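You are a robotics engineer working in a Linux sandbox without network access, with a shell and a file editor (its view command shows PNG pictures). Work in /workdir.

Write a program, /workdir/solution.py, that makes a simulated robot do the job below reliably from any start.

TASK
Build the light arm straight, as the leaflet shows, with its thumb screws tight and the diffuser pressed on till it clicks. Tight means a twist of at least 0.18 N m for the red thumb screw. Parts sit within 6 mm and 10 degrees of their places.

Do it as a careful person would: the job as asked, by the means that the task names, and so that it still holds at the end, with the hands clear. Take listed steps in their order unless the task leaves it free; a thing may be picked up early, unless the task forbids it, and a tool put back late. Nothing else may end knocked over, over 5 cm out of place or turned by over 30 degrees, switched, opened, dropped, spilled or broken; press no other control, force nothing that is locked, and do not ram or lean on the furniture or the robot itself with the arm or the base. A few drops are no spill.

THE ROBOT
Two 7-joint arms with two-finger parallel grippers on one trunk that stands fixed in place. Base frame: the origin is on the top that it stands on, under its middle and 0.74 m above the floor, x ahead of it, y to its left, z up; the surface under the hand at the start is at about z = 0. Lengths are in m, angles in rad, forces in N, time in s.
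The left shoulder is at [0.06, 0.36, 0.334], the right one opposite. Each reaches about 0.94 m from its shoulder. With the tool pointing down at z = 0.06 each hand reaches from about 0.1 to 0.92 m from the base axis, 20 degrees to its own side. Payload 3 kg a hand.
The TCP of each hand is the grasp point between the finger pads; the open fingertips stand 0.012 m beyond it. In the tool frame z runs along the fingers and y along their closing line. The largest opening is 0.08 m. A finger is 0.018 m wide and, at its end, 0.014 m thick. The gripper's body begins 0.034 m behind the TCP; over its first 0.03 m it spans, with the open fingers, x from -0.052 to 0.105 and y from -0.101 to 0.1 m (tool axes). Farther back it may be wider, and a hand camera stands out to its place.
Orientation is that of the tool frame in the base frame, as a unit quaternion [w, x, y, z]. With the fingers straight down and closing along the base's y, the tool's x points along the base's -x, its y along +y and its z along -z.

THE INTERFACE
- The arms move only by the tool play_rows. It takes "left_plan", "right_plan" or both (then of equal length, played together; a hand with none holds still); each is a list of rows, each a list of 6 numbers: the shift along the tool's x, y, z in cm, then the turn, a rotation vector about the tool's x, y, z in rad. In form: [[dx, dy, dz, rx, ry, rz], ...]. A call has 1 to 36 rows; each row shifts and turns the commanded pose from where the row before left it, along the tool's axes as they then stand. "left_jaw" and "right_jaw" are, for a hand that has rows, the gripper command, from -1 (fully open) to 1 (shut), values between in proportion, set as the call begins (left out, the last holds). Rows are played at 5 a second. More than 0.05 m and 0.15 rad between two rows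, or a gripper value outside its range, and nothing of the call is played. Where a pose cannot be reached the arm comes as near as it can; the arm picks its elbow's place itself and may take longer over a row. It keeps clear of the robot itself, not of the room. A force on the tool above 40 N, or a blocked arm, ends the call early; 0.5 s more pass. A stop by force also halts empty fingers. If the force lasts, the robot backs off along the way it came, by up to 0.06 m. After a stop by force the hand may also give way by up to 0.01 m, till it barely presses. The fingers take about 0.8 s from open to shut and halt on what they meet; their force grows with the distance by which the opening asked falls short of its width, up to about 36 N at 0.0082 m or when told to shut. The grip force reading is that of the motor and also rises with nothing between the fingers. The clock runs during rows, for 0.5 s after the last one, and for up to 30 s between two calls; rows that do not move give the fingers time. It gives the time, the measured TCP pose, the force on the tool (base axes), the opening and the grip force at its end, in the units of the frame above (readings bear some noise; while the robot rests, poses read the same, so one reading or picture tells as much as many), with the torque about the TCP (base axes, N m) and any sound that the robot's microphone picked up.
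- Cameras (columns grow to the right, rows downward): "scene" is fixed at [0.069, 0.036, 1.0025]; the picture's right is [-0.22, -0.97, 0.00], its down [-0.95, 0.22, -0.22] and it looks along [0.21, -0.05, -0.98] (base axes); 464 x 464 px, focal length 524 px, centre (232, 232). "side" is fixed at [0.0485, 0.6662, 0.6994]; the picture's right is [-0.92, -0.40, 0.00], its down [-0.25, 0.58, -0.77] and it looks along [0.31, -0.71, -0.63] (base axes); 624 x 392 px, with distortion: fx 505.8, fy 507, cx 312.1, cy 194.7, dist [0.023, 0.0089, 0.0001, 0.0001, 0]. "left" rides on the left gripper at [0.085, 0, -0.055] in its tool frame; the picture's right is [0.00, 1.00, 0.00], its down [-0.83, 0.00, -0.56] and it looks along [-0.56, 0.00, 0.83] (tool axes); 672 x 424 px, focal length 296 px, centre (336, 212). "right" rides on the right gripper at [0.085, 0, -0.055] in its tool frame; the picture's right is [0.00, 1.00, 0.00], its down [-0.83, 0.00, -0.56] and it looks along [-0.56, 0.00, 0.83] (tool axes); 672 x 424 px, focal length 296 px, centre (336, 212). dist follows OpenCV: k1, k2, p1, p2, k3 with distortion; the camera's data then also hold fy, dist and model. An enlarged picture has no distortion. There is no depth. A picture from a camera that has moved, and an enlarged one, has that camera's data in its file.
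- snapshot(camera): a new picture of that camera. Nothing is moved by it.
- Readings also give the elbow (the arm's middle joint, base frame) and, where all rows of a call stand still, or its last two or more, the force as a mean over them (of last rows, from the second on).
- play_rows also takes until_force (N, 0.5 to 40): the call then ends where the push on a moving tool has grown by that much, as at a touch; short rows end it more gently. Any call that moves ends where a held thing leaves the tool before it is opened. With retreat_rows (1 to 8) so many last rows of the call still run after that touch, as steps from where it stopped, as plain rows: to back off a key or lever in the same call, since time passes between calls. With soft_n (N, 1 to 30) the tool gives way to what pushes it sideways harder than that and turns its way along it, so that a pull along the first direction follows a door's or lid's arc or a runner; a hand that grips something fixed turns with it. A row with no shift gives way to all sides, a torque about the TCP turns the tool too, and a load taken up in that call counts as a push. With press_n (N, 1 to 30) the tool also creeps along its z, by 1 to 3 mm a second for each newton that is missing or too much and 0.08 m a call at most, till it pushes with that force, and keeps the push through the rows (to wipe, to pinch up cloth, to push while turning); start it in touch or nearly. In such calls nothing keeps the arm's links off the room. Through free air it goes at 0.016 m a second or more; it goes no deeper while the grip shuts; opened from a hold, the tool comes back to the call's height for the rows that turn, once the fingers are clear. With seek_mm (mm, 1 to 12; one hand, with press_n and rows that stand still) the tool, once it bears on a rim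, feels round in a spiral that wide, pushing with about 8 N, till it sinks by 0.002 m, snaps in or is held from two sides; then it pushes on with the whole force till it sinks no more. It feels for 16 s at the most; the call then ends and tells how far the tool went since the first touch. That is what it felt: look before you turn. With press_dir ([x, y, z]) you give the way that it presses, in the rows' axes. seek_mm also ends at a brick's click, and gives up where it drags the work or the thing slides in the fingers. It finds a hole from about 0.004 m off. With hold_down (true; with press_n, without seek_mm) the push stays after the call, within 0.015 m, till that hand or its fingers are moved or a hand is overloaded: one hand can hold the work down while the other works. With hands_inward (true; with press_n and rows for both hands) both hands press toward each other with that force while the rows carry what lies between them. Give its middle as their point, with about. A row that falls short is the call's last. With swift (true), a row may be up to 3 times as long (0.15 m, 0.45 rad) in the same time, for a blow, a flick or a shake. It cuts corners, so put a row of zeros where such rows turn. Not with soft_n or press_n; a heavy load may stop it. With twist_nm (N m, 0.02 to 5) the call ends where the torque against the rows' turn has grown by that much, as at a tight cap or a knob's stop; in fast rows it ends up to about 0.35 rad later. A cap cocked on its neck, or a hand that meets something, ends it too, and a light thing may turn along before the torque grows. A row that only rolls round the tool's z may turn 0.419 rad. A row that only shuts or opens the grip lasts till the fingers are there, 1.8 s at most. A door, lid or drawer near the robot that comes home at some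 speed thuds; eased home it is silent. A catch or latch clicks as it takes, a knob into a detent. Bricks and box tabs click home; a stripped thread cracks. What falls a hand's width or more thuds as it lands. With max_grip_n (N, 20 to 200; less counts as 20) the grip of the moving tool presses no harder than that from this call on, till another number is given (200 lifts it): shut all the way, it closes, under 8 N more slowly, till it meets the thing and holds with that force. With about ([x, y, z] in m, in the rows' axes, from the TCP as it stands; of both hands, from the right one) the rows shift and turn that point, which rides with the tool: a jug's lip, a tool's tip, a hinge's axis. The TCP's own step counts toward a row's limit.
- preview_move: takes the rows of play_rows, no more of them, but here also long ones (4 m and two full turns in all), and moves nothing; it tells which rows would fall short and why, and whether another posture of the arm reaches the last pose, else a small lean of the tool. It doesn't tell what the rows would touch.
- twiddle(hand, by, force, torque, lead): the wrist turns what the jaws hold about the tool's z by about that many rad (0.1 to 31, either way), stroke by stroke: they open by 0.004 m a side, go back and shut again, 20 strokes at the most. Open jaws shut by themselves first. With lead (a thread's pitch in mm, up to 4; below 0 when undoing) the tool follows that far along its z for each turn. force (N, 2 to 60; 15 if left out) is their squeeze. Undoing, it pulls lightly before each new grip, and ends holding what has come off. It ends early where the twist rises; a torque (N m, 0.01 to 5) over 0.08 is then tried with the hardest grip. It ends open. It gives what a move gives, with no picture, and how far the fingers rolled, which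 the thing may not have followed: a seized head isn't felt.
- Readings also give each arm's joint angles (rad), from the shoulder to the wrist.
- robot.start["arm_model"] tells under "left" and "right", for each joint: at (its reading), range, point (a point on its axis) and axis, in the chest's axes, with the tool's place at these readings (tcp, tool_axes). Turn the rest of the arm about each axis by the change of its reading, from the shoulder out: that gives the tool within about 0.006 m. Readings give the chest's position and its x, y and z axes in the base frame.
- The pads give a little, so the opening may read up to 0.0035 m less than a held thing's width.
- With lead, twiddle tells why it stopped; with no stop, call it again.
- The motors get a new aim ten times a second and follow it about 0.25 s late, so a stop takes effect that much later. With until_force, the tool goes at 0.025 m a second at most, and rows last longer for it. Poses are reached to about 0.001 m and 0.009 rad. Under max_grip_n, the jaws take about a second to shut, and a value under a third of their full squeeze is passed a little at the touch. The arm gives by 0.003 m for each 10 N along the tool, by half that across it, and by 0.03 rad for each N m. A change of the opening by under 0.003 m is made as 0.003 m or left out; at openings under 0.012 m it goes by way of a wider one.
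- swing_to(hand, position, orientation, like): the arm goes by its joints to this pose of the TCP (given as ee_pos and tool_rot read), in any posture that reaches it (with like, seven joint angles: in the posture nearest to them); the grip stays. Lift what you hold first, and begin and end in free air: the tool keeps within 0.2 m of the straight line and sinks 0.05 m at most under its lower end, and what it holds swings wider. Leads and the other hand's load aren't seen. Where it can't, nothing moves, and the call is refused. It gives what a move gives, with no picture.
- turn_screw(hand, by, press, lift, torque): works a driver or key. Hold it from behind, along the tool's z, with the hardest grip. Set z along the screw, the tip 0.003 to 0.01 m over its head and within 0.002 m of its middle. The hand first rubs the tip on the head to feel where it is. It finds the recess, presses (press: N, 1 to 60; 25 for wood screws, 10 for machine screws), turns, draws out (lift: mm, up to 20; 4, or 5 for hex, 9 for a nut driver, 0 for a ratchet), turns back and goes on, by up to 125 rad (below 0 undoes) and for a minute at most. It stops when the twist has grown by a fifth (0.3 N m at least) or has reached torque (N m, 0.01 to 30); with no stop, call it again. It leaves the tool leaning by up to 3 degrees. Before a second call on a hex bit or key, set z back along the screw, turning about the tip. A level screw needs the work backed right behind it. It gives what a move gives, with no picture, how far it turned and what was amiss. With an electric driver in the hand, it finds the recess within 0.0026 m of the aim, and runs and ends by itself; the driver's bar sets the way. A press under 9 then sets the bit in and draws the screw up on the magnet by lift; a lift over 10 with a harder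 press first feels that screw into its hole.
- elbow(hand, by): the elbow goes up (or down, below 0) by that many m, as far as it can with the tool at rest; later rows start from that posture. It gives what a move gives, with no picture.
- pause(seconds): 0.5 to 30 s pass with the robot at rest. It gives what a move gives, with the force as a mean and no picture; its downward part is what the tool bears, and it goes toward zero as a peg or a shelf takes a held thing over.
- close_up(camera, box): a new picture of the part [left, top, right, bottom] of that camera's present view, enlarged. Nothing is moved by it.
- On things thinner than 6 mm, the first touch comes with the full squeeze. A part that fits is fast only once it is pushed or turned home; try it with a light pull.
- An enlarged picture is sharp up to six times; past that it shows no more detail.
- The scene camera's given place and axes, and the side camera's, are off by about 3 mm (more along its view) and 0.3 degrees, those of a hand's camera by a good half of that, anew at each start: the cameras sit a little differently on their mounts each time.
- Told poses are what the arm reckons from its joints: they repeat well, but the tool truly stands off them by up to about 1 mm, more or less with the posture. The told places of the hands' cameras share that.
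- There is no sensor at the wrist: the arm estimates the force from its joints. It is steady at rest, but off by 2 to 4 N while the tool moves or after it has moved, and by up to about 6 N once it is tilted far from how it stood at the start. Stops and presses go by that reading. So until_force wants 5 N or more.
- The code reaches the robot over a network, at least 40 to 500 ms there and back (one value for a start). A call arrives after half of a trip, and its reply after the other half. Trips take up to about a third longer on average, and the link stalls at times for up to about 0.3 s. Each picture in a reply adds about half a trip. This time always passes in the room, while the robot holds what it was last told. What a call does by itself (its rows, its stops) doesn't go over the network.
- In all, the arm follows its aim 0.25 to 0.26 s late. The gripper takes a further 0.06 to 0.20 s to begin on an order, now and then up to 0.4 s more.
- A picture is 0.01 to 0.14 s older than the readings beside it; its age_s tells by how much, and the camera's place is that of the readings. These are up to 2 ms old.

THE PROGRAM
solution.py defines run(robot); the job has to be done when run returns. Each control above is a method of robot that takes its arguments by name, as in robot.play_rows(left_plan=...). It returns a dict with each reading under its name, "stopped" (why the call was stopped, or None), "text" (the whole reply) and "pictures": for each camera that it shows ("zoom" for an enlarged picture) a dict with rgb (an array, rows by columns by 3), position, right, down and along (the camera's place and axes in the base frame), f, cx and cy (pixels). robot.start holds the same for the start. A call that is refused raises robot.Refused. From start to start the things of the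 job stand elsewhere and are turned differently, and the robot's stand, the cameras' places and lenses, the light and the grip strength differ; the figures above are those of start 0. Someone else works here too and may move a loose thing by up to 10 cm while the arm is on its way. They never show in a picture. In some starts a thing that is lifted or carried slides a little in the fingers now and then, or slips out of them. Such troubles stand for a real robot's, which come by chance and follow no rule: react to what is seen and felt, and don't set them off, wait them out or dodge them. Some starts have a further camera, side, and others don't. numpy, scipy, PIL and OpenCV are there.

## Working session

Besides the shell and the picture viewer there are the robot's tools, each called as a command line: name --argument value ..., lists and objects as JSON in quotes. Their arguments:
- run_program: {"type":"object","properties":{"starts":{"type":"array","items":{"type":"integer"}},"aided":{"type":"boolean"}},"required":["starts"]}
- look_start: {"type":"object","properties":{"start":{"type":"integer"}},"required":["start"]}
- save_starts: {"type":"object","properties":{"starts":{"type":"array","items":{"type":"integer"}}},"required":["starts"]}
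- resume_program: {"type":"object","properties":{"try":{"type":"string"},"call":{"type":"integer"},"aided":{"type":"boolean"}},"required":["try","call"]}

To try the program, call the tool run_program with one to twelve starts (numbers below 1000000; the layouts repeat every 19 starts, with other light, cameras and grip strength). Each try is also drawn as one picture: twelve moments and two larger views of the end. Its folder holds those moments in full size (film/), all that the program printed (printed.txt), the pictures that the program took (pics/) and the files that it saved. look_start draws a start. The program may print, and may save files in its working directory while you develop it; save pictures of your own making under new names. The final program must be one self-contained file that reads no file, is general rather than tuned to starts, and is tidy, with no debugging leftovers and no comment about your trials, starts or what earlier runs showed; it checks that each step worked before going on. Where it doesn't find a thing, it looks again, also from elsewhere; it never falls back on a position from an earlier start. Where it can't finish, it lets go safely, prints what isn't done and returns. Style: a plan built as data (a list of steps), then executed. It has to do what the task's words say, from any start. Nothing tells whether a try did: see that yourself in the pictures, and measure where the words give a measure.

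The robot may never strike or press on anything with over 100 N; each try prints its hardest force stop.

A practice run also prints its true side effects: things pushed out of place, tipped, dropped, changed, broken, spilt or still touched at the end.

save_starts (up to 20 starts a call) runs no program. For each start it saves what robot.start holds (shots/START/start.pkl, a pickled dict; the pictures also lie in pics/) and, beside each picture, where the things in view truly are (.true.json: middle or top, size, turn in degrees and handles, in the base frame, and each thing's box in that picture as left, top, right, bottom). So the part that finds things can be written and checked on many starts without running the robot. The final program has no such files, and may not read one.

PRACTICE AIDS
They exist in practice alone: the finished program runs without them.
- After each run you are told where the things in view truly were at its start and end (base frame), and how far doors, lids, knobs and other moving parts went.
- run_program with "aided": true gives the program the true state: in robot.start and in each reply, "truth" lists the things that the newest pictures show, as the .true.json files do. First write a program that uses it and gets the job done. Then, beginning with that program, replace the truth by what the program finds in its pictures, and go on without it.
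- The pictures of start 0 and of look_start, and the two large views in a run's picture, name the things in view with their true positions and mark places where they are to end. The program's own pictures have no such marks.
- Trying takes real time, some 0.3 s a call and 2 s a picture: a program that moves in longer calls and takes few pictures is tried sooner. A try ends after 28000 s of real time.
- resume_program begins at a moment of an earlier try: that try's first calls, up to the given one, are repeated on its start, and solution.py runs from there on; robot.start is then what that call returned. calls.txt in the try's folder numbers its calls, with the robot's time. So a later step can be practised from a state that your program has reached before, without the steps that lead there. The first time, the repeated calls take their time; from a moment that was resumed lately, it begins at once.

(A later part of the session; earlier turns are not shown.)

```bash
cd /workdir && cat src/job.py
```

```text
# ---------------------------------------------------------------- handling
def need(condition, complaint, kind=Trouble):
    if not condition:
        raise kind(complaint)


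class Handler:
    """Picks things up, passes them on and puts them down."""

    def __init__(self, robot):
        self.world = World()
        self.arms = Arms(robot, self.world)
        self.eyes = Eyes(robot, self.arms, self.world)
        self.planner = Planner(self.arms, self.world)

    def holder_of(self, thing):
        return next((hand for hand in HANDS if self.arms.held[hand] is thing), None)

    def present_grasp(self, hand):
        return Grasp(inv(self.arms.hold[hand]), self.arms.opening(hand) + 0.5 * MM)

    @contextmanager
    def over(self, hand, tool, roll=0.0):
        """Brings the hand above a pose, and lifts it again whatever happens there."""
        self.arms.use(hand)
        need(self.arms.go(hand, [above(tool), tool], roll), f"the {hand} arm finds no way there")
        try:
            yield
        finally:
            self.arms.line(hand, above(self.arms.aim[hand]), step=0.012)

    def approach(self, hand, tool, slack=0.7 * MM):
        """Moves carefully to a pose where nothing should be in the way."""
        need(not self.arms.line(hand, tool, until_force=10), f"the {hand} hand met something")
        self.arms.settle(hand, tool, slack=slack)

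    def lower(self, hand, tool, force):
        """Moves down to a pose or to a touch, and tells how far above the pose the tool ended."""
        self.arms.line(hand, tool, step=0.004, until_force=force)
        return self.arms.tool(hand)[2, 3] - tool[2, 3]

    def grip(self, hand, thing, grasp):
        arms, opening = self.arms, self.arms.opening(hand)
        arms.jaws(hand, 0, max_grip_n=20 if thing.kind is DIFFUSER else 200)
        if not -4 * MM < arms.opening(hand) - grasp.width < 2 * MM:
            arms.jaws(hand, opening)
            raise Trouble(f"the {hand} hand did not get hold of the {thing.kind.name}")
        thing.T = arms.tool(hand) @ inv(grasp.tool)
        arms.take(hand, thing)

    def release(self, hand, opening):
        self.arms.take(hand, None)
        self.arms.jaws(hand, opening)

    def pick(self, thing, goal):
        """Picks a thing up, unless a last look or a neighbour in the way calls for a new plan."""
        near = [other for other in self.world.loose if thing.distance(other.points).min() < 0.04]
        if not all(other.inspected for other in near):
            self.eyes.inspect(thing)
        visit = self.planner.picking(thing, goal)
        if visit is None:
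            others = [other for other in near if other is not thing]
            need(others and goal, f"no hand can get at the {thing.kind.name}")
            return self.set_aside(min(others, key=lambda other: thing.distance(other.points).min()))
        hand, before = visit.hand, thing.T
        with self.over(hand, visit.tool):
            self.arms.jaws(hand, visit.opening)
            need(self.eyes.refit(hand, thing, tilt=(0.05, 0.05, 0.1)) or self.eyes.recognise(hand, thing),
                 f"the {thing.kind.name} is no longer where it was")
            tool = carried(visit.tool, thing, before)
            if not within(gap(tool, visit.tool), 8 * MM, 0.2) or min(self.planner.room(tool, visit.opening, [thing])) < 0.3 * MM:
                return
            self.arms.line(hand, above(tool))
            self.approach(hand, tool)
            self.grip(hand, thing, Grasp(inv(thing.T) @ carried(before @ visit.grasp.tool, thing, before), visit.grasp.width))
            thing.inspected = False
        need(self.eyes.see_held(hand), f"the {thing.kind.name} sits badly in the {hand} hand")

    def put(self, visit):
        hand = visit.hand
        thing = self.arms.held[hand]
        with self.over(hand, visit.tool):
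            before = thing.T
            seen = self.eyes.see_held(hand)
            tool = visit.tool @ inv(self.arms.tool(hand)) @ inv(carried(np.eye(4), thing, before)) @ self.arms.tool(hand)
            self.arms.line(hand, above(tool))
            short = self.lower(hand, moved(tool, -0.7 * MM * UP), 8)
            need(short < (5 if seen else 25) * MM, f"something lies where the {thing.kind.name} should go")
            self.release(hand, visit.opening)

    def put_aside(self, hand):
        visit = self.planner.setting_aside(hand, self.arms.held[hand], self.present_grasp(hand))
        need(visit, f"there is no free place for the {self.arms.held[hand].kind.name}")
        self.put(visit)

    def set_aside(self, thing):
        for _ in range(3):
            self.pick(thing, None)
            if hand := self.holder_of(thing):
                return self.put_aside(hand)
        raise Trouble(f"the {thing.kind.name} can't be made out")

    def hand_over(self, giver, goal):
        arms, taker, thing = self.arms, OTHER[giver], self.arms.held[giver]
        other = self.planner.taking_over(giver, thing, self.present_grasp(giver), goal)
        arms.use(giver)
        meetings = self.planner.meeting(giver, self.present_grasp(giver), other)
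        if not any(arms.go(giver, [give]) for give in meetings[:3]):
            return self.put_aside(giver)
        need(self.eyes.see_held(giver), f"the {thing.kind.name} sits badly in the {giver} hand")
        other = self.planner.taking_over(giver, thing, self.present_grasp(giver), goal)
        need(other, f"the {thing.kind.name} has slid in the {giver} hand")
        tool = thing.T @ other.tool
        arms.jaws(taker, other.width + WIDE)
        need(arms.go(taker, [tool @ STEP_BACK, tool]), f"the {taker} hand can't come to the {giver} one")
        leaving, way_out = taker, tool @ STEP_BACK
        try:
            for distance in (0.02, 0):
                before = thing.T
                need(self.eyes.see_offered(taker, thing), f"the {taker} hand does not see the {thing.kind.name}")
                tool = carried(tool, thing, before)
                self.approach(taker, tool @ pose([0, 0, -distance]))
            self.grip(taker, thing, Grasp(inv(thing.T) @ tool, other.width))
            leaving, way_out = giver, arms.aim[giver] @ STEP_BACK
            self.release(giver, arms.opening(giver) + WIDE)
        finally:
            arms.line(leaving, way_out, step=0.012)
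            arms.park(leaving)
        need(self.eyes.see_held(taker), f"the {thing.kind.name} sits badly in the {taker} hand")

    def fetch(self, thing, goal):
        """Gets a thing into a hand that can bring it to its goal, and tells how that hand does so."""
        for _ in range(10):
            hand = self.holder_of(thing)
            if hand is None:
                self.pick(thing, goal)
            elif visit := self.planner.placing([hand], thing, self.present_grasp(hand), goal):
                return visit
            elif self.planner.taking_over(hand, thing, self.present_grasp(hand), goal):
                self.hand_over(hand, goal)
            else:
                self.put_aside(hand)
        raise Trouble(f"no grip is found that brings the {thing.kind.name} to its place")

    def make_way(self, kind, poses, tools, opening):
        """Looks round, moves what is in the way of these poses of a part and of the hand, and returns the part to use."""
        world = self.world
        self.eyes.survey()
        line = apply(world.board.T, np.linspace([0, 0, 0], [0.22, 0, 0], 23))
        parts = [thing for thing in world.loose if thing.kind is kind]
        need(parts, f"no {kind.name} is to be found")
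        part = min(parts, key=lambda thing: thing.distance(line).min() + 0.1 * self.arms.whim() - bool(self.holder_of(thing)))
        blockers = [thing for thing in world.loose if thing is not part and not self.holder_of(thing) and (
            any(Thing(kind, T).distance(thing.points).min() < 10 * MM for T in poses)
            or any(hand_distance(tool, opening, thing.points) < 2.5 * MM for tool in tools))]
        for hand in HANDS:
            if self.arms.held[hand] and (blockers or self.arms.held[hand] is not part):
                self.put_aside(hand)
        for thing in blockers:
            self.set_aside(thing)
        return part


# ---------------------------------------------------------------- the job
RUN_UP = 25 * MM
SLIDE_HEIGHT = 20.5 * MM
SCREW_ENTRY = 12 * MM
SHANK = 17 * MM
TORQUE, PITCH = 0.27, 0.8
DIFFUSER_SEAT = 14 * MM
CLICK_FORCES = (32, 38)
KNOB_GRASP = Grasp(tool_down([0, 0, 0.5 * MM], 0), 25.4 * MM)
SLIDER = "left"


def flat(T):
    return pose(T[:3, 3] * [1, 1, 0]) @ turn(z=yaw_of(T))


class Builder(Handler):
    """The steps of the job. Each one checks its own result."""

    def links(self):
        return [thing for thing in self.world.built if thing.kind not in (SCREW, DIFFUSER)]

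    def seat(self, base, kind):
        """The pose of a part that is joined to this one and keeps the light arm straight."""
        joint = base.hole(base.kind.fork)[:3, 3] * [1, 1, 0] + BOARD_TOP * UP
        return frame(joint, UP, apply(self.world.board.T, [0.25, 0, 0]) - joint) @ pose([-kind.plug, 0, 0])

    def misfit(self, base, part):
        """How far a part's hinge hole and its heading are from where they should be."""
        seat = Thing(part.kind, self.seat(base, part.kind))
        return gap(flat(seat.hole(part.kind.plug)), flat(part.hole(part.kind.plug)))

    def steer(self, base, part, lead):
        """Slides the held part on the board till it lies in line, this far out of its seat."""
        arms, seat = self.arms, self.seat(base, part.kind)
        there = flat(seat @ pose([lead, 0, 0])) @ inv(flat(part.T)) @ arms.tool(SLIDER)
        tool = pose([*there[:2, 3], SLIDE_HEIGHT + BOARD_TOP], flat(there @ turn(y=np.pi))[:3, :3]) @ turn(y=np.pi)
        if not arms.line(SLIDER, tool, step=0.003, until_force=15):
            arms.settle(SLIDER, tool, seat[:3, 0], 0.35 * MM)

    def get_ready(self):
        arms = self.arms
        for hand in HANDS:
            arms.shift(hand, max(0, PARKED[hand][2, 3] - arms.tool(hand)[2, 3]) * UP)
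        for hand in HANDS:
            arms.park(hand)
        for hand in HANDS:
            self.eyes.calibrate(hand)
        self.eyes.measure_grip(self.eyes.find_board())

    def slide_in(self, kind):
        """Lays an arm or the lamp before the open joint, and slides its prongs in."""
        arms, eyes, base = self.arms, self.eyes, self.links()[-1]
        grasp = Grasp(tool_down([0, 0, SLIDE_HEIGHT], 0), (46 if kind is LAMP else 15.4) * MM)
        lane = [self.seat(base, kind) @ pose([x, 0, 0]) for x in (0, RUN_UP)]
        part = self.make_way(kind, lane, [T @ grasp.tool for T in lane], grasp.width + WIDE)
        if not self.holder_of(part):
            eyes.inspect(part)
        x, y, z = apply(inv(lane[0]), part.T[:3, 3])
        if not (-3 * MM < x < RUN_UP + 5 * MM and np.hypot(y, z) < 8 * MM and gap(part.T, lane[0])[1] < 0.2):
            self.put(self.fetch(part, Goal(lane[1:], MOST_LEAN)))
        with self.over(SLIDER, moved(flat(part.T), BOARD_TOP * UP) @ grasp.tool):
            opening = grasp.width + (NARROW if kind is LAMP else WIDE)
            arms.jaws(SLIDER, opening)
            need(eyes.refit(SLIDER, part, 4 * MM, (0.004, 0.004, 0.1)), f"the {kind.name} does not lie before the joint")
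            need(eyes.refit(SLIDER, base), f"the {base.kind.name} is not in its place")
            tool = moved(flat(part.T), BOARD_TOP * UP) @ grasp.tool
            arms.line(SLIDER, above(tool))
            self.approach(SLIDER, tool, 0.4 * MM)
            self.grip(SLIDER, part, grasp)
            try:
                self.join(base, part)
            finally:
                self.release(SLIDER, opening)
        part.inspected = False
        need(eyes.refit(SLIDER, part) and within(self.misfit(base, part), 1.2 * MM, 0.02),
             f"the {kind.name} does not sit right in its joint")
        self.world.mount(part)

    def join(self, base, part):
        eyes = self.eyes
        need(eyes.refit(SLIDER, part, 2 * MM), f"the {part.kind.name} sits badly in the hand")
        eyes.refit(SLIDER, base, 1 * MM, (0.002, 0.002, 0.005))
        lead = apply(inv(self.seat(base, part.kind)), part.T[:3, 3])[0]
        self.steer(base, part, lead)
        for _ in range(4):
            self.steer(base, part, 0)
            eyes.refit(SLIDER, part, 2 * MM)
            if within(self.misfit(base, part), 0.6 * MM, 0.01):
                return
        if not within(self.misfit(base, part), 3 * MM, 0.2):
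            self.steer(base, part, RUN_UP)
            raise Trouble(f"the {part.kind.name} does not slide into its joint")

    def standing(self, depth):
        """The pose of a screw whose tip is this deep in the last joint."""
        part = self.links()[-1]
        return pose(part.hole(part.kind.plug)[:3, 3] + (SCREW_LENGTH - depth) * UP)

    def check_joint(self, hand):
        base, part = self.links()[-2:]
        need(self.eyes.refit(hand, part), f"the {part.kind.name} is no longer in its joint", Undone)
        need(self.eyes.refit(hand, base), f"the {base.kind.name} is not in its place")
        need(within(self.misfit(base, part), 1.5 * MM, 0.03), f"the {part.kind.name} has shifted in its joint", Undone)

    def insert(self, kind):
        """Stands a thumb screw in the last joint."""
        arms, poses = self.arms, spun(self.standing(SCREW_ENTRY))
        screw = self.make_way(kind, [], [T @ KNOB_GRASP.tool for T in poses], KNOB_GRASP.width + WIDE)
        visit = self.fetch(screw, Goal(poses, 0.26))
        hand = visit.hand

        def tool_for(depth):
            return frame(self.standing(depth)[:3, 3], UP, screw.T[:3, 0]) @ inv(arms.hold[hand])

        with self.over(hand, visit.tool):
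            self.check_joint(hand)
            for aside in (0, 1.2 * MM, -1.2 * MM):
                for height in (15 * MM, 4 * MM):
                    need(self.eyes.see_held(hand), f"the {kind.name} sits badly in the {hand} hand")
                    self.approach(hand, tool_for(-height))
                self.eyes.refit(hand, self.links()[-1], 1.5 * MM)
                arms.settle(hand, tool_for(-4 * MM) @ pose([aside, 0, 0]), slack=0.35 * MM)
                if self.lower(hand, moved(arms.aim[hand], -(SCREW_ENTRY + 5 * MM) * UP), 7) < 4.5 * MM:
                    self.release(hand, visit.opening)
                    return self.world.mount(screw)
                arms.line(hand, tool_for(-15 * MM))
            raise Trouble(f"the {kind.name} does not go into the joint")

    def tighten(self, kind):
        """Turns the screw in the last joint till it is tight."""
        arms, screw, part = self.arms, self.world.built[-1], self.links()[-1]
        visit = self.planner.placing(HANDS, screw, KNOB_GRASP, Goal(spun(self.standing(SCREW_ENTRY)), 0.1))
        need(visit, f"no hand can get at the {kind.name}")
        hand, reply = visit.hand, {}
        with self.over(hand, visit.tool, roll=0.65):
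            arms.jaws(hand, KNOB_GRASP.width + WIDE, max_grip_n=200)
            need(self.eyes.refit(hand, part), f"the {part.kind.name} is not in its place")
            need(self.eyes.refit(hand, screw, 5 * MM, (0.03, 0.03, 0.3)), f"the {kind.name} is not in the joint", Undone)
            top = [*self.standing(0)[:2, 3], screw.T[2, 3] + KNOB_GRASP.tool[2, 3]]
            self.approach(hand, pose(top, visit.tool[:3, :3]))
            for _ in range(4):
                reply = arms.call("twiddle", hand=hand, by=20, torque=TORQUE, lead=PITCH)
                arms.aim[hand] = arms.tool(hand)
                if reply["stopped"]:
                    break
        need("torque" in (reply["stopped"] or ""), f"the {kind.name} does not get tight")
        screw.T = self.standing(SHANK)
        need(self.eyes.refit(hand, part) and self.eyes.refit(hand, screw, 5 * MM, (0.01, 0.01, 0.3))
             and screw.T[2, 3] - self.standing(SHANK)[2, 3] < 2.5 * MM, f"the {kind.name} is not down on the joint")
        screw.T = frame(self.standing(SHANK)[:3, 3], UP, screw.T[:3, 0])
        self.world.weld()

    def cap(self, kind):
        """Sets the diffuser on the lamp."""
        arms, lamp = self.arms, self.links()[-1]
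        poses = spun(lamp.T @ pose(DIFFUSER_SEAT * UP))
        diffuser = self.make_way(kind, poses[:1], [poses[0] @ tool_down([0, 0, 14 * MM], 0)], 48 * MM + WIDE)
        visit = self.fetch(diffuser, Goal(poses, 0.6))
        hand = visit.hand

        def tool_for(height):
            return frame(lamp.T[:3, 3] + (DIFFUSER_SEAT + height) * UP, UP, diffuser.T[:3, 0]) @ inv(arms.hold[hand])

        with self.over(hand, visit.tool):
            need(self.eyes.refit(hand, lamp), f"the {lamp.kind.name} is not in its place")
            need(self.eyes.see_held(hand), f"the {kind.name} sits badly in the {hand} hand")
            for aside in (0, 1.5 * MM, -1.5 * MM):
                self.approach(hand, tool_for(10 * MM) @ pose([aside, 0, 0]), 0.45 * MM)
                if self.lower(hand, moved(arms.aim[hand], -13 * MM * UP), 8) < 6.5 * MM:
                    self.release(hand, visit.opening)
                    return self.world.mount(diffuser)
                arms.line(hand, tool_for(15 * MM))
            raise Trouble(f"the {kind.name} does not go over the lamp's rim")

    def press(self, kind):
        """Presses the diffuser on till it clicks."""
        arms, diffuser, lamp = self.arms, self.world.built[-1], self.links()[-1]
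        fingertips = Grasp(tool_down([0, 0, 28 * MM], 0), 0)
        visit = self.planner.placing(HANDS, diffuser, fingertips, Goal(spun(lamp.T @ pose(DIFFUSER_SEAT * UP)), 0.1))
        need(visit, f"no hand can get at the {kind.name}")
        hand = visit.hand
        with self.over(hand, visit.tool):
            arms.jaws(hand, 0)
            need(self.eyes.refit(hand, diffuser, 3 * MM, (0.05, 0.05, 0.03)), f"the {kind.name} is not on the lamp", Undone)
            tool, before = pose(apply(diffuser.T, fingertips.tool[:3, 3]), visit.tool[:3, :3]), diffuser.T
            for force in CLICK_FORCES:
                self.approach(hand, moved(tool, 8 * MM * UP))
                self.lower(hand, moved(tool, -17 * MM * UP), force)
                if clicked := "snap" in arms.heard or "click" in arms.heard:
                    break
        seated = self.eyes.refit(hand, diffuser, 3 * MM, (0.05, 0.05, 0.03)) and diffuser.T[2, 2] > 0.998
        sunk = seated and before[2, 3] - diffuser.T[2, 3] > 0.8 * MM
        need(clicked or sunk, f"the {kind.name} does not click on", Undone)

    def recover(self):
        """Makes ready for another try."""
        self.arms.restlessness += 0.5
        for thing in self.world.loose:
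            thing.inspected = False

    def withdraw(self):
        """Puts down what is still held and takes the hands clear."""
        for hand in HANDS:
            if self.arms.held[hand]:
                self.put_aside(hand)
        for hand in HANDS:
            self.arms.park(hand)


PLAN = [
    ("find the board and the hand grip", Builder.get_ready),
    ("slide the long blue arm into the grip", Builder.slide_in, BLUE),
    ("stand the first thumb screw in its joint", Builder.insert, SCREW),
    ("tighten the first thumb screw", Builder.tighten, SCREW),
    ("slide the short gold arm into the blue one", Builder.slide_in, GOLD),
    ("stand the second thumb screw in its joint", Builder.insert, SCREW),
    ("tighten the second thumb screw", Builder.tighten, SCREW),
    ("slide the lamp into the gold arm", Builder.slide_in, LAMP),
    ("stand the third thumb screw in its joint", Builder.insert, SCREW),
    ("tighten the third thumb screw", Builder.tighten, SCREW),
    ("set the diffuser on the lamp", Builder.cap, DIFFUSER),
    ("press the diffuser on till it clicks", Builder.press, DIFFUSER),
]
MOST_TRIES = 8


def run(robot):
    builder, done, tries = Builder(robot), 0, [0] * len(PLAN)
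    while done < len(PLAN) and tries[done] < MOST_TRIES:
        words, action, *arguments = PLAN[done]
        try:
            action(builder, *arguments)
            print("Done:", words)
            done += 1
            builder.arms.start_afresh()
        except (Trouble, robot.Refused) as trouble:
            print(f"Trying to {words}: {trouble}")
            tries[done] += 1
            if isinstance(trouble, Undone):
                builder.world.unmount()
                done -= 1
            builder.recover()
    for _ in range(3):
        try:
            builder.withdraw()
            break
        except (Trouble, robot.Refused) as trouble:
            print("Trying to take the hands clear:", trouble)
    for words, *_ in PLAN[done:]:
        print("Not done:", words)
```

```bash
cd /workdir && cat src/eyes.py src/grasps.py
```

```text
# ---------------------------------------------------------------- looking
HOVER = 0.115
FLAT = dict(shift=(0.02, 0.02, 0.1 * MM), tilt=(0.001, 0.001, 0.1))
TABLE_HALVES = [np.array([[x, side * y, 0] for x in (0.1, 0.58) for y in (-0.06, 0.42)]) for side in (1, -1)]
LOOKOUTS = [(hand, tool_down([x, side * y, 0.3], side * heading)) for x, y, heading in (
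    (0.35, 0.12, 0), (0.3, 0.0, -1.6), (0.35, 0.36, 0), (0.3, 0.05, 3.1), (0.36, 0.3, 1.6))
    for hand, side in (("left", 1), ("right", -1))]


def slides(T, tool):
    """Poses that a thing may have slid to from T between the pads."""
    return [tool @ pose([x, 0, z]) @ turn(y=angle) @ inv(tool) @ T
            for x, z, angle in product((-6 * MM, 0, 6 * MM), (0, 5 * MM), (-0.3, 0, 0.3))]


class Eyes:
    """Finds and measures things with the cameras, allowing for how each one really sits on its mount."""

    def __init__(self, robot, arms, world):
        self.robot, self.arms, self.world = robot, arms, world
        self.lens, self.told, self.grey = {}, {}, {}
        self.error = {camera: np.eye(4) for camera in ("scene",) + HANDS}

    def carrier(self, camera):
        return np.eye(4) if camera == "scene" else self.arms.tool(camera)

    def expected(self, camera, carrier):
        """The geometry of the camera's whole view with its hand at that pose."""
        return View(self.lens[camera], carrier @ self.error[camera] @ self.told[camera], self.grey[camera])

    def hiders(self, camera, *without):
        return self.world.solids(without) + self.arms.solids(camera)

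    def view(self, camera, points=None, border=0.0):
        """A new picture, enlarged to show these points with a border round them."""
        self.arms.call("pause", seconds=0.5)
        if camera not in self.lens:
            picture = self.lens[camera] = self.robot.snapshot(camera=camera)["pictures"][camera]
            self.told[camera] = inv(self.carrier(camera)) @ camera_pose(picture)
            self.grey[camera] = np.full(3, np.median(picture["rgb"]))
        whole = self.expected(camera, self.carrier(camera))
        size = np.array(whole.shape[::-1])
        low, span = np.zeros(2), size
        if points is not None:
            uv = whole.project(points)
            extent = np.ptp(uv, axis=0) + 2 * border / abs(whole.pixel(points.mean(0)))
            span = size * np.clip((extent / size).max(), 1 / 6, 1)
            low = np.clip((uv.min(0) + uv.max(0) - span) / 2, 0, size - span)
        box = np.round([*low, *(low + span)]).astype(int).tolist()
        picture = self.robot.close_up(camera=camera, box=box)["pictures"]["zoom"]
        told = self.told[camera]
        view = View(picture, camera_pose(picture) @ inv(told) @ self.error[camera] @ told, self.grey[camera])
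        if self.world.leaflet:
            bare = view.mask(self.world.board.solids) & ~view.mask(self.hiders(camera), 5)
            if bare.mean() > 0.15:
                self.grey[camera] = np.median(picture["rgb"][bare], axis=0)
        return View(picture, view.camera, self.grey[camera])

    def calibrate(self, hand):
        """Learns from the pads of its open hand where a camera really sits."""
        self.arms.jaws(hand, 0.08)
        kind = pads(self.arms.opening(hand))
        for heading in (0, 0.8, -0.8):
            if heading and not self.arms.go(hand, [tool_down(PARKED[hand][:3, 3], heading)]):
                continue
            view = self.view(hand, apply(self.arms.tool(hand), kind.corners), 8 * MM)
            T = self.arms.tool(hand)
            for reach in (7 * MM, 3 * MM):
                T, share = fit(view, kind, T, (), reach, (3 * MM,) * 3, (0.001,) * 3)
            if share > 0.5:
                self.error[hand] = inv(T) @ self.arms.tool(hand) @ self.error[hand]
                return self.arms.park(hand)
        raise Trouble(f"the {hand} camera does not see its fingers")

    def find_board(self):
        """Finds the board, which carries the grip and the screw holder, and the leaflet behind it."""
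        for camera in ("scene", "scene") + HANDS:
            if camera != "scene":
                self.arms.use(camera)
                self.arms.go(camera, [tool_down([0.32, 0, 0.42], 0)])
            view = self.view(camera, np.vstack(TABLE_HALVES) if camera == "scene" else None)
            hiders = self.arms.solids(camera)
            plate = find_plate(view, (0.24, 0.54), (0.2, 0.5), np.radians(np.arange(-6, 7, 2)))
            T = moved(plate @ turn(z=-np.pi / 2) @ pose(-BOARD.middle * [1, 1, 0]), BOARD_TOP * UP)
            self.grey[camera] = np.median(view.picture["rgb"][view.mask(Thing(BOARD, T).solids)], axis=0)
            view = View(view.picture, view.camera, self.grey[camera])
            T, share = fit(view, BOARD, T, hiders, 8 * MM, **FLAT)
            foot = find_plate(view, (0.06, 0.42), plate[0, 3] + np.array([0.15, 0.3]), np.radians(np.arange(-12, 13, 2)))
            foot, foot_share = fit(view, LEAFLET, foot @ pose([-0.03, 0, 0]), hiders, 10 * MM, **FLAT)
            if share > 0.4 and foot_share > 0.15:
                self.world.set_board(T)
                self.world.built, self.world.leaflet = [Thing(GRIP, T)], Thing(LEAFLET, foot)
                return camera
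        raise Trouble("the board and the leaflet are not to be seen")

    def measure_grip(self, camera):
        """Measures the grip from close by, and makes the camera that found the board agree."""
        world, grip = self.world, self.world.built[0]
        for hand, heading in (("left", 0), ("left", -1.5), ("right", 0), ("right", 1.5)):
            self.arms.use(hand)
            if not self.arms.go(hand, [tool_down(grip.middle * [1, 1, 0] + [-0.02, 0, HOVER], heading)]):
                continue
            view = self.view(hand, grip.points, 15 * MM)
            T = grip.T
            for reach in (12 * MM, 6 * MM, 2 * MM):
                T, share = fit(view, GRIP, T, self.hiders(hand, grip), reach, (0.02, 0.02, 0.5 * MM), (0.002, 0.002, 0.1))
            if share > 0.5:
                level = pose([*T[:2, 3], BOARD_TOP]) @ turn(z=yaw_of(T))
                change = level @ inv(grip.T)
                if camera == "scene":
                    self.error[camera] = change @ self.error[camera]
                grip.T, world.leaflet.T = T, change @ world.leaflet.T
                return world.set_board(level)
        raise Trouble("the hand grip is not in its cradle")

    def survey(self):
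        """Brings the loose things up to date, from above and, for any that are missing, with the hands' cameras."""
        world = self.world
        for hand in HANDS:
            self.arms.park(hand)
        held = [thing for thing in world.loose if thing in self.arms.held.values()]
        known, world.loose = [thing for thing in world.loose if thing not in held], list(held)
        for half in TABLE_HALVES:
            world.search(self.view("scene", half), self.hiders("scene"))
        for old in known[:]:
            for i, new in enumerate(world.loose):
                if new.kind is old.kind and new not in held and old.distance(new.points).max() < 7 * MM:
                    world.loose[i] = old if old.inspected else new
                    known.remove(old)
                    break
        for old in known:
            if world.missing(old.kind):
                world.loose.append(old)
        for hand, tool in LOOKOUTS:
            if any(world.missing(kind) for kind in PARTS) and not self.arms.held[hand]:
                self.arms.use(hand)
                if self.arms.go(hand, [tool]):
                    world.search(self.view(hand), self.hiders(hand))

    def recognise(self, hand, thing):
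        """Finds out anew how a loose thing lies, if the hand's camera sees it near where it was."""
        view = self.view(hand, thing.points, 15 * MM)
        hiders = self.hiders(hand, thing)
        maps = self.world.maps(view, hiders)
        score, T = self.world.identify(view, maps, thing.kind, view.project(thing.middle), hiders, [thing.T])
        if score >= SURE:
            thing.T, thing.inspected = T, True
        return score >= SURE

    def vantages(self, thing):
        """Hands and tool poses for a look at a thing, best first: unhidden, in an easy posture, from a telling side."""
        options, points = [], thing.points[::9]
        others = self.world.solids([thing])
        length = thing.T[:3, 2 if thing.kind is SCREW else 0] * (thing.kind is not DIFFUSER)
        slant = 0.8 if thing.kind is SCREW else 0
        for heading in np.arange(12) * np.pi / 6:
            way = np.array([np.cos(heading), np.sin(heading), 0])
            for ahead, cost in ((0.04, 0), (0, 0.3), (-0.04, 1)):
                tool = tool_down(thing.middle * [1, 1, 0] - ahead * way + (HOVER + 0.005) * UP, heading)
                view = self.expected("left", tool)
                cost += 6 * hidden(view, points, in_the_way(view, thing.kind, thing.T, others), 2 * MM).mean()
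                cost += 2 * (abs(way @ length) - slant) ** 2 + self.arms.whim()
                options += [(cost + found[1], hand, tool) for hand in HANDS
                            if not self.arms.held[hand] and (found := self.arms.postures(hand, [tool], alone=True))]
        return [option[1:] for option in sorted(options, key=lambda option: option[0])]

    def inspect(self, thing):
        """Measures a loose thing and its near neighbours from close by."""
        tried = []
        for hand, tool in self.vantages(thing):
            if len(tried) == 2:
                break
            if any(gap(tool, other)[1] < 0.8 for other in tried):
                continue
            self.arms.use(hand)
            if not self.arms.go(hand, [tool]):
                continue
            if self.recognise(hand, thing):
                whole = self.expected(hand, tool)
                for other in self.world.loose:
                    if (not other.inspected and thing.distance(other.points).min() < 0.04
                            and whole.shows(whole.project(other.points)).all()):
                        self.recognise(hand, other)
                return
            tried.append(tool)
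        self.world.loose.remove(thing)
        raise Trouble(f"the {thing.kind.name} is no longer where it was")

    def refit(self, hand, thing, reach=3 * MM, tilt=(0.004, 0.004, 0.03)):
        """Measures a thing whose pose is nearly known. False if it is not there."""
        view = self.view(hand, thing.points, 2 * reach)
        terms = self.hiders(hand, thing), reach, (reach, reach, reach / 3), tilt
        jointed = thing in self.world.built
        T, share = best_fit(view, thing.kind, [thing.T], *terms, jointed=jointed)
        if share < 0.78:
            beside = [moved(thing.T, reach * np.array([np.cos(a), np.sin(a), 0])) for a in np.arange(6) * np.pi / 3]
            second = best_fit(view, thing.kind, beside, *terms, jointed=jointed)
            T, share = max((T, share + 0.05), second, key=lambda pair: pair[1])
        if share > 0.45:
            thing.T = T
            self.arms.note_hold(thing)
        return share > 0.45

    def see_held(self, hand):
        """Measures how a thing sits in the hand. False if it can't be made out."""
        thing, tool = self.arms.held[hand], self.arms.tool(hand)
        view = self.view(hand, thing.points, 10 * MM)
        spindle = thing.kind is SCREW and abs(thing.T[:3, 2] @ tool[:3, 1]) < 0.7
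        axes = frame((0, 0, 0), thing.T[:3, 2], np.cross(tool[:3, 1], thing.T[:3, 2])) if spindle else tool
        terms = self.arms.solids(hand), 4 * MM, (4 * MM, MM, 4 * MM), (0.02, 0.2, 0.3 if spindle else 0.02), axes[:3, :3]
        T, share = best_fit(view, thing.kind, [thing.T], *terms)
        if share < 0.65:
            T, share = max((T, share + 0.1), best_fit(view, thing.kind, slides(thing.T, tool), *terms), key=lambda pair: pair[1])
        if share > 0.4:
            thing.T = T
            self.arms.note_hold(thing)
        return share > 0.4

    def see_offered(self, hand, thing):
        """Measures where the thing that the other hand holds is, as this hand reckons it. False if it isn't there."""
        view = self.view(hand, thing.points, 8 * MM)
        terms = self.arms.solids(hand), 5 * MM, (2 * MM,) * 3, (0.02, 0.02, 0.3 if thing.kind is SCREW else 0.02)
        T, share = best_fit(view, thing.kind, [thing.T], *terms, thing.T[:3, :3])
        if share < 0.65:
            T, share = best_fit(view, thing.kind, slides(thing.T, self.arms.tool(OTHER[hand])), *terms, thing.T[:3, :3])
        if share > 0.4:
            thing.T = T
            self.arms.note_hold(thing)
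        return share > 0.4


# ---------------------------------------------------------------- grasps
MOST_LEAN = 0.8
LEAST_SPREAD = 1.53
WIDE, NARROW = 14 * MM, 7 * MM
STEP_BACK = pose([0, 0, -0.06])
DETOUR = {"direct": 0.0, "hand over": 1.5, "set aside": 5.0}


@dataclass(eq=False)
class Grasp:
    """The tool's pose in the frame of a thing that it holds, and the width between the pads."""
    tool: np.ndarray
    width: float
    cost: float = 0.0


@dataclass
class Visit:
    """A pose for a hand close to the table, with the opening that it has room for."""
    hand: str
    tool: np.ndarray
    opening: float
    cost: float
    grasp: Grasp


@dataclass
class Goal:
    """The poses at which a thing may be put, and how far the tool may lean there."""
    poses: list
    lean: float


def lean_of(tool):
    return np.arccos(np.clip(-tool[2, 2], -1, 1))


def strain(grasp, tool):
    return grasp.cost + 2 * lean_of(tool) ** 2


def way_up(tool):
    """The steepest way that runs along the pads' faces."""
    return unit(UP - tool[:3, 1] * tool[2, 1])


def above(tool):
    return moved(tool, way_up(tool) * max(HOVER - tool[2, 3], 0) / way_up(tool)[2])


def carried(tool, thing, before):
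    """A tool pose that was meant for a thing as it lay before, for the thing as it lies now."""
    now = frame(thing.T[:3, 3], thing.T[:3, 2], before[:3, 0]) if thing.kind in (SCREW, DIFFUSER) else thing.T
    return now @ inv(before) @ tool


def spun(T, count=12):
    return [T @ turn(z=k * 2 * np.pi / count) for k in range(count)]


def pinches(kind, up):
    """Where a thing can be pinched: middle (mm), closing line, width (mm), how far past the TCP the middle lies (mm), cost."""
    level = np.arctan2(up[1], up[0]) + np.pi / 2
    all_round = [np.array([np.cos(a), np.sin(a), 0]) for a in level + np.arange(6) * np.pi / 6]
    if kind is SCREW:
        for across in all_round if abs(up[2]) > 0.9 else all_round[:1]:
            yield (0, 0, -6), across, 25.4, (7, 3, 9.5), 0
            for z in (-24, -26, -22):
                yield (0, 0, z), across, 10, (4, 6, 8), 0.1 * abs(z + 24)
        yield (0, 0, -6), UP, 12, (18.5,), 0
    elif kind is DIFFUSER:
        for across in all_round:
            yield (0, 0, 5.6), across, 48, (8.2, 6.5, 10.5), 0
    elif kind is LAMP:
        for a in np.radians([0, -25, 25, -50, 50]):
            yield (0, 0, 7), np.array([np.sin(a), np.cos(a), 0]), 46, (7.3, 9.5, 13.3), 0.3 * abs(a)
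        yield (-36, 0, 12.5), np.array([0, 1, 0]), 16, (6, 9), 0.6
    else:
        for x in np.array([0, -0.5, 0.5, -1, 1]) * (kind.fork / MM - 18):
            yield (x, 0, 8.75), np.array([0, 1, 0]), 15.4, (6, 8.5, 11.5), 0.015 * abs(x)
            yield (x, 0, 8.75), UP, 17.5, (7, 9), 0.015 * abs(x)


def grasps(kind, up, least_spread=0.0, most_spread=MOST_LEAN):
    """The grasps on a thing that come at it within these angles of a direction in its frame."""
    for middle, closing, width, depths, cost in pinches(kind, up):
        first = -UP if abs(closing[2]) < 0.5 else unit(up[2] * UP - up + 1e-6)
        for angle in np.radians(np.arange(0, 360, 10)):
            z = rot(closing * angle) @ first
            if least_spread <= np.arccos(np.clip(-z @ up, -1, 1)) <= most_spread:
                for side in (1, -1):
                    for rank, depth in enumerate(depths):
                        tool = frame((np.array(middle) - depth * z) * MM, z, np.cross(side * closing, z))
                        knob_hidden = kind is SCREW and tool[2, 0] < -0.5 and middle[2] < -KNOB / MM
                        yield Grasp(tool, width * MM, cost + 0.15 * rank + 0.8 * knob_hidden)


def clears_itself(kind, grasp):
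    return hand_distance(grasp.tool, grasp.width + 4 * MM, kind.points) > 1.4 * MM


def hands_fit(a, b):
    """Whether two hands have room to hold a thing with these grasps at once."""
    return all(hand_distance(one.tool, one.width + spare, hand_points(other.tool, other.width + spare)) > 2 * MM
               and hand_distance(one.tool, one.width, apply(other.tool, BODY_POINTS)) > 8 * MM
               for one, other in ((a, b), (b, a)) for spare in (0, WIDE))


class Planner:
    """Works out how to take, pass on and put down things."""

    def __init__(self, arms, world):
        self.arms, self.world = arms, world

    def room(self, tool, opening, without):
        """How near the hand comes to the ground, and to other things, on its way down to this pose."""
        world = self.world
        others = np.vstack([thing.points for thing in world.things(without) if thing not in self.arms.held.values()])
        P = hand_points(tool, opening)
        ground = (P[:, 2] - world.ground(P, 2 * MM)).min()
        least = min(world.leaflet.distance(P).min() - 2 * MM, world.mounts.distance(P).min() - 4 * MM)
        for height in (0, 8 * MM, 16 * MM, 28 * MM, 40 * MM):
            if min(ground, least) > 0:
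                least = min(least, hand_distance(moved(tool, height * way_up(tool)), opening, others))
        return ground, least

    def visits(self, hands, tool, grasp, thing):
        """The ways in which these hands can come to a pose from above."""
        for spare, cost in ((WIDE, 0), (NARROW, 0.4)):
            ground, least = self.room(tool, grasp.width + spare, [thing])
            if ground > 1.2 * MM and least > (4 if cost == 0 else 1.5) * MM:
                cost += strain(grasp, tool) + (2 * MM / least) ** 2 + (1 * MM / ground) ** 2
                return [Visit(hand, tool, grasp.width + spare, cost + 0.5 * found[1] + self.arms.whim(), grasp) for hand in hands
                        if (found := self.arms.postures(hand, [above(tool), tool], alone=True))]
        return []

    def placing(self, hands, thing, grasp, goal, enough=7):
        """The best way to bring a thing that is held so to its goal, or None."""
        found = []
        for tool in sorted((T @ grasp.tool for T in goal.poses), key=lambda tool: tool[0, 0]):
            if lean_of(tool) <= goal.lean and len(found) < enough:
                found += self.visits(hands, tool, grasp, thing)
        return min(found, key=lambda visit: visit.cost, default=None)

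    def taking_over(self, giver, thing, grasp, goal):
        """The grasp with which the other hand can take a held thing over and bring it to its goal, or None."""
        up = goal.poses[0][2, :3]
        options = [other for other in grasps(thing.kind, -grasp.tool[:3, 2], LEAST_SPREAD, np.pi)
                   if -other.tool[:3, 2] @ up >= np.cos(goal.lean) and abs(other.tool[:3, 1] @ grasp.tool[:3, 1]) > 0.95]
        for other in sorted(options, key=lambda other: other.cost + 3 * np.arccos(min(1, -other.tool[:3, 2] @ up))):
            if (hands_fit(grasp, other) and clears_itself(thing.kind, other)
                    and self.placing([OTHER[giver]], thing, other, goal, 1)):
                return other
        return None

    def onward(self, visit, thing, goal, route):
        """What it costs to go on from a pick by this route, or None."""
        if route == "direct":
            place = self.placing([visit.hand], thing, visit.grasp, goal, 2)
            return place and place.cost
        if route == "hand over":
            other = self.taking_over(visit.hand, thing, visit.grasp, goal)
            if not (other and self.meeting(visit.hand, visit.grasp, other)):
                return None
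            return 0.5 + other.cost + 3 * lean_of(goal.poses[0] @ other.tool)
        return 0.5

    def picking(self, thing, goal):
        """The best way to pick a thing up, in view of what is to become of it; or None."""
        up, options = thing.T[2, :3], []
        for grasp in grasps(thing.kind, up):
            slope = np.arcsin(grasp.tool[:3, 1] @ up)
            for righted in (0, slope / 2, slope) if thing.kind is SCREW and 0.1 < abs(slope) < 0.4 else (0,):
                options.append((Grasp(grasp.tool, grasp.width, grasp.cost + 4 * abs(righted)),
                                thing.T @ grasp.tool @ turn(x=righted)))
        options.sort(key=lambda option: strain(*option))
        best, least, visits = None, np.inf, {}
        for route, detour in DETOUR.items() if goal else [("set aside", 0)]:
            rated = 0
            for grasp, tool in options:
                if strain(grasp, tool) + detour + 0.9 > least or rated >= 12:
                    break
                lean = goal and lean_of(goal.poses[0] @ grasp.tool)
                if route == "direct" and lean > goal.lean or route == "hand over" and lean < LEAST_SPREAD - goal.lean:
                    continue
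                if grasp not in visits:
                    free = clears_itself(thing.kind, grasp) and hand_distance(tool, grasp.width + WIDE, thing.points) > MM
                    visits[grasp] = self.visits(HANDS, tool, grasp, thing) if free else []
                for visit in visits[grasp]:
                    if (rest := self.onward(visit, thing, goal, route)) is not None:
                        rated += 1
                        if visit.cost + detour + rest < least:
                            best, least = visit, visit.cost + detour + rest
        return best

    def meeting(self, giver, grasp, other):
        """Poses for the giving hand at which the other one can take over, best first."""
        a, b = grasp.tool[:3, 2], other.tool[:3, 2]
        downs = [down for side in (1, -1) if (down := side * unit(np.cross(grasp.tool[:3, 1], a - b))) @ (a + b) > -0.5]
        headings = (np.pi / 2 if giver == "left" else -np.pi / 2) + np.radians([0, -25, 25, -50, 50])
        options = []
        for down, height, heading, bias in product(downs, (0.15, 0.22), headings, (0, -0.3, 0.3)):
            between = frame((grasp.tool[:3, 3] + other.tool[:3, 3]) / 2, down, a - b)
            T = tool_down([self.world.board.middle[0], 0, height], heading) @ turn(y=bias) @ inv(between)
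            give, take = T @ grasp.tool, T @ other.tool
            first = self.arms.postures(giver, [give], alone=True)
            second = first and self.arms.postures(OTHER[giver], [take @ STEP_BACK, take], other=first[0][0])
            if second:
                options.append((first[1] + second[1] + 10 * height + self.arms.whim(), give))
        return [give for _, give in sorted(options, key=lambda option: option[0])]

    def free_places(self, thing):
        """Places on even ground, away from other things, from the leaflet and from where the light arm grows."""
        world, radius = self.world, thing.kind.radius
        P = np.mgrid[0.18:0.46:0.015, -0.33:0.33:0.015, 0:1].reshape(3, -1).T
        line = apply(world.board.T, np.linspace([0, 0, 0], [0.23, 0, 0], 24))
        others = np.vstack([other.points[::5] for other in world.things([thing])])
        free = np.minimum(cKDTree(others[:, :2]).query(P[:, :2])[0], cKDTree(line[:, :2]).query(P[:, :2])[0] - 0.025) - radius
        good = (np.abs(world.inside_board(P)) > radius + 4 * MM) & (world.leaflet.distance(P) > 0.12) & (free > 0.012)
        merit = np.minimum(free, 0.05) - 0.07 * np.linalg.norm(P - [0.29, 0, 0], axis=1)
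        P[:, 2] = world.ground(P)
        places = []
        for p in P[good][np.argsort(-merit[good])]:
            if all(np.linalg.norm(p - q) > 0.04 for q in places):
                places.append(p)
        return places

    def setting_aside(self, hand, thing, grasp):
        """How to put a held thing on a free place, lying as nearly as it will by itself as the hand allows; or None."""
        up, ups = -grasp.tool[:3, 2], thing.kind.ups
        if thing.kind is SCREW:
            side = up + 0.1 * grasp.tool[:3, 0]
            ups = apply(turn(z=np.arctan2(side[1], side[0])), ups[:3])
        nearest = max(ups, key=lambda axis: axis @ up)
        lean = np.arccos(min(1, nearest @ up))
        for angle in min(lean, MOST_LEAN - 0.02), min(lean, MOST_LEAN) / 2, 0:
            axis = rot(unit(np.cross(up, nearest)) * angle) @ up
            goals = [Goal([thing.kind.lying(axis, yaw, place) for yaw in np.arange(8) * np.pi / 4], MOST_LEAN)
                     for place in self.free_places(thing)[:6]]
            found = [(visit.cost + 0.2 * rank, visit) for rank, goal in enumerate(goals)
                     if (visit := self.placing([hand], thing, grasp, goal, 8))]
            if found:
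                return min(found, key=lambda pair: pair[0])[1]
        return None
```

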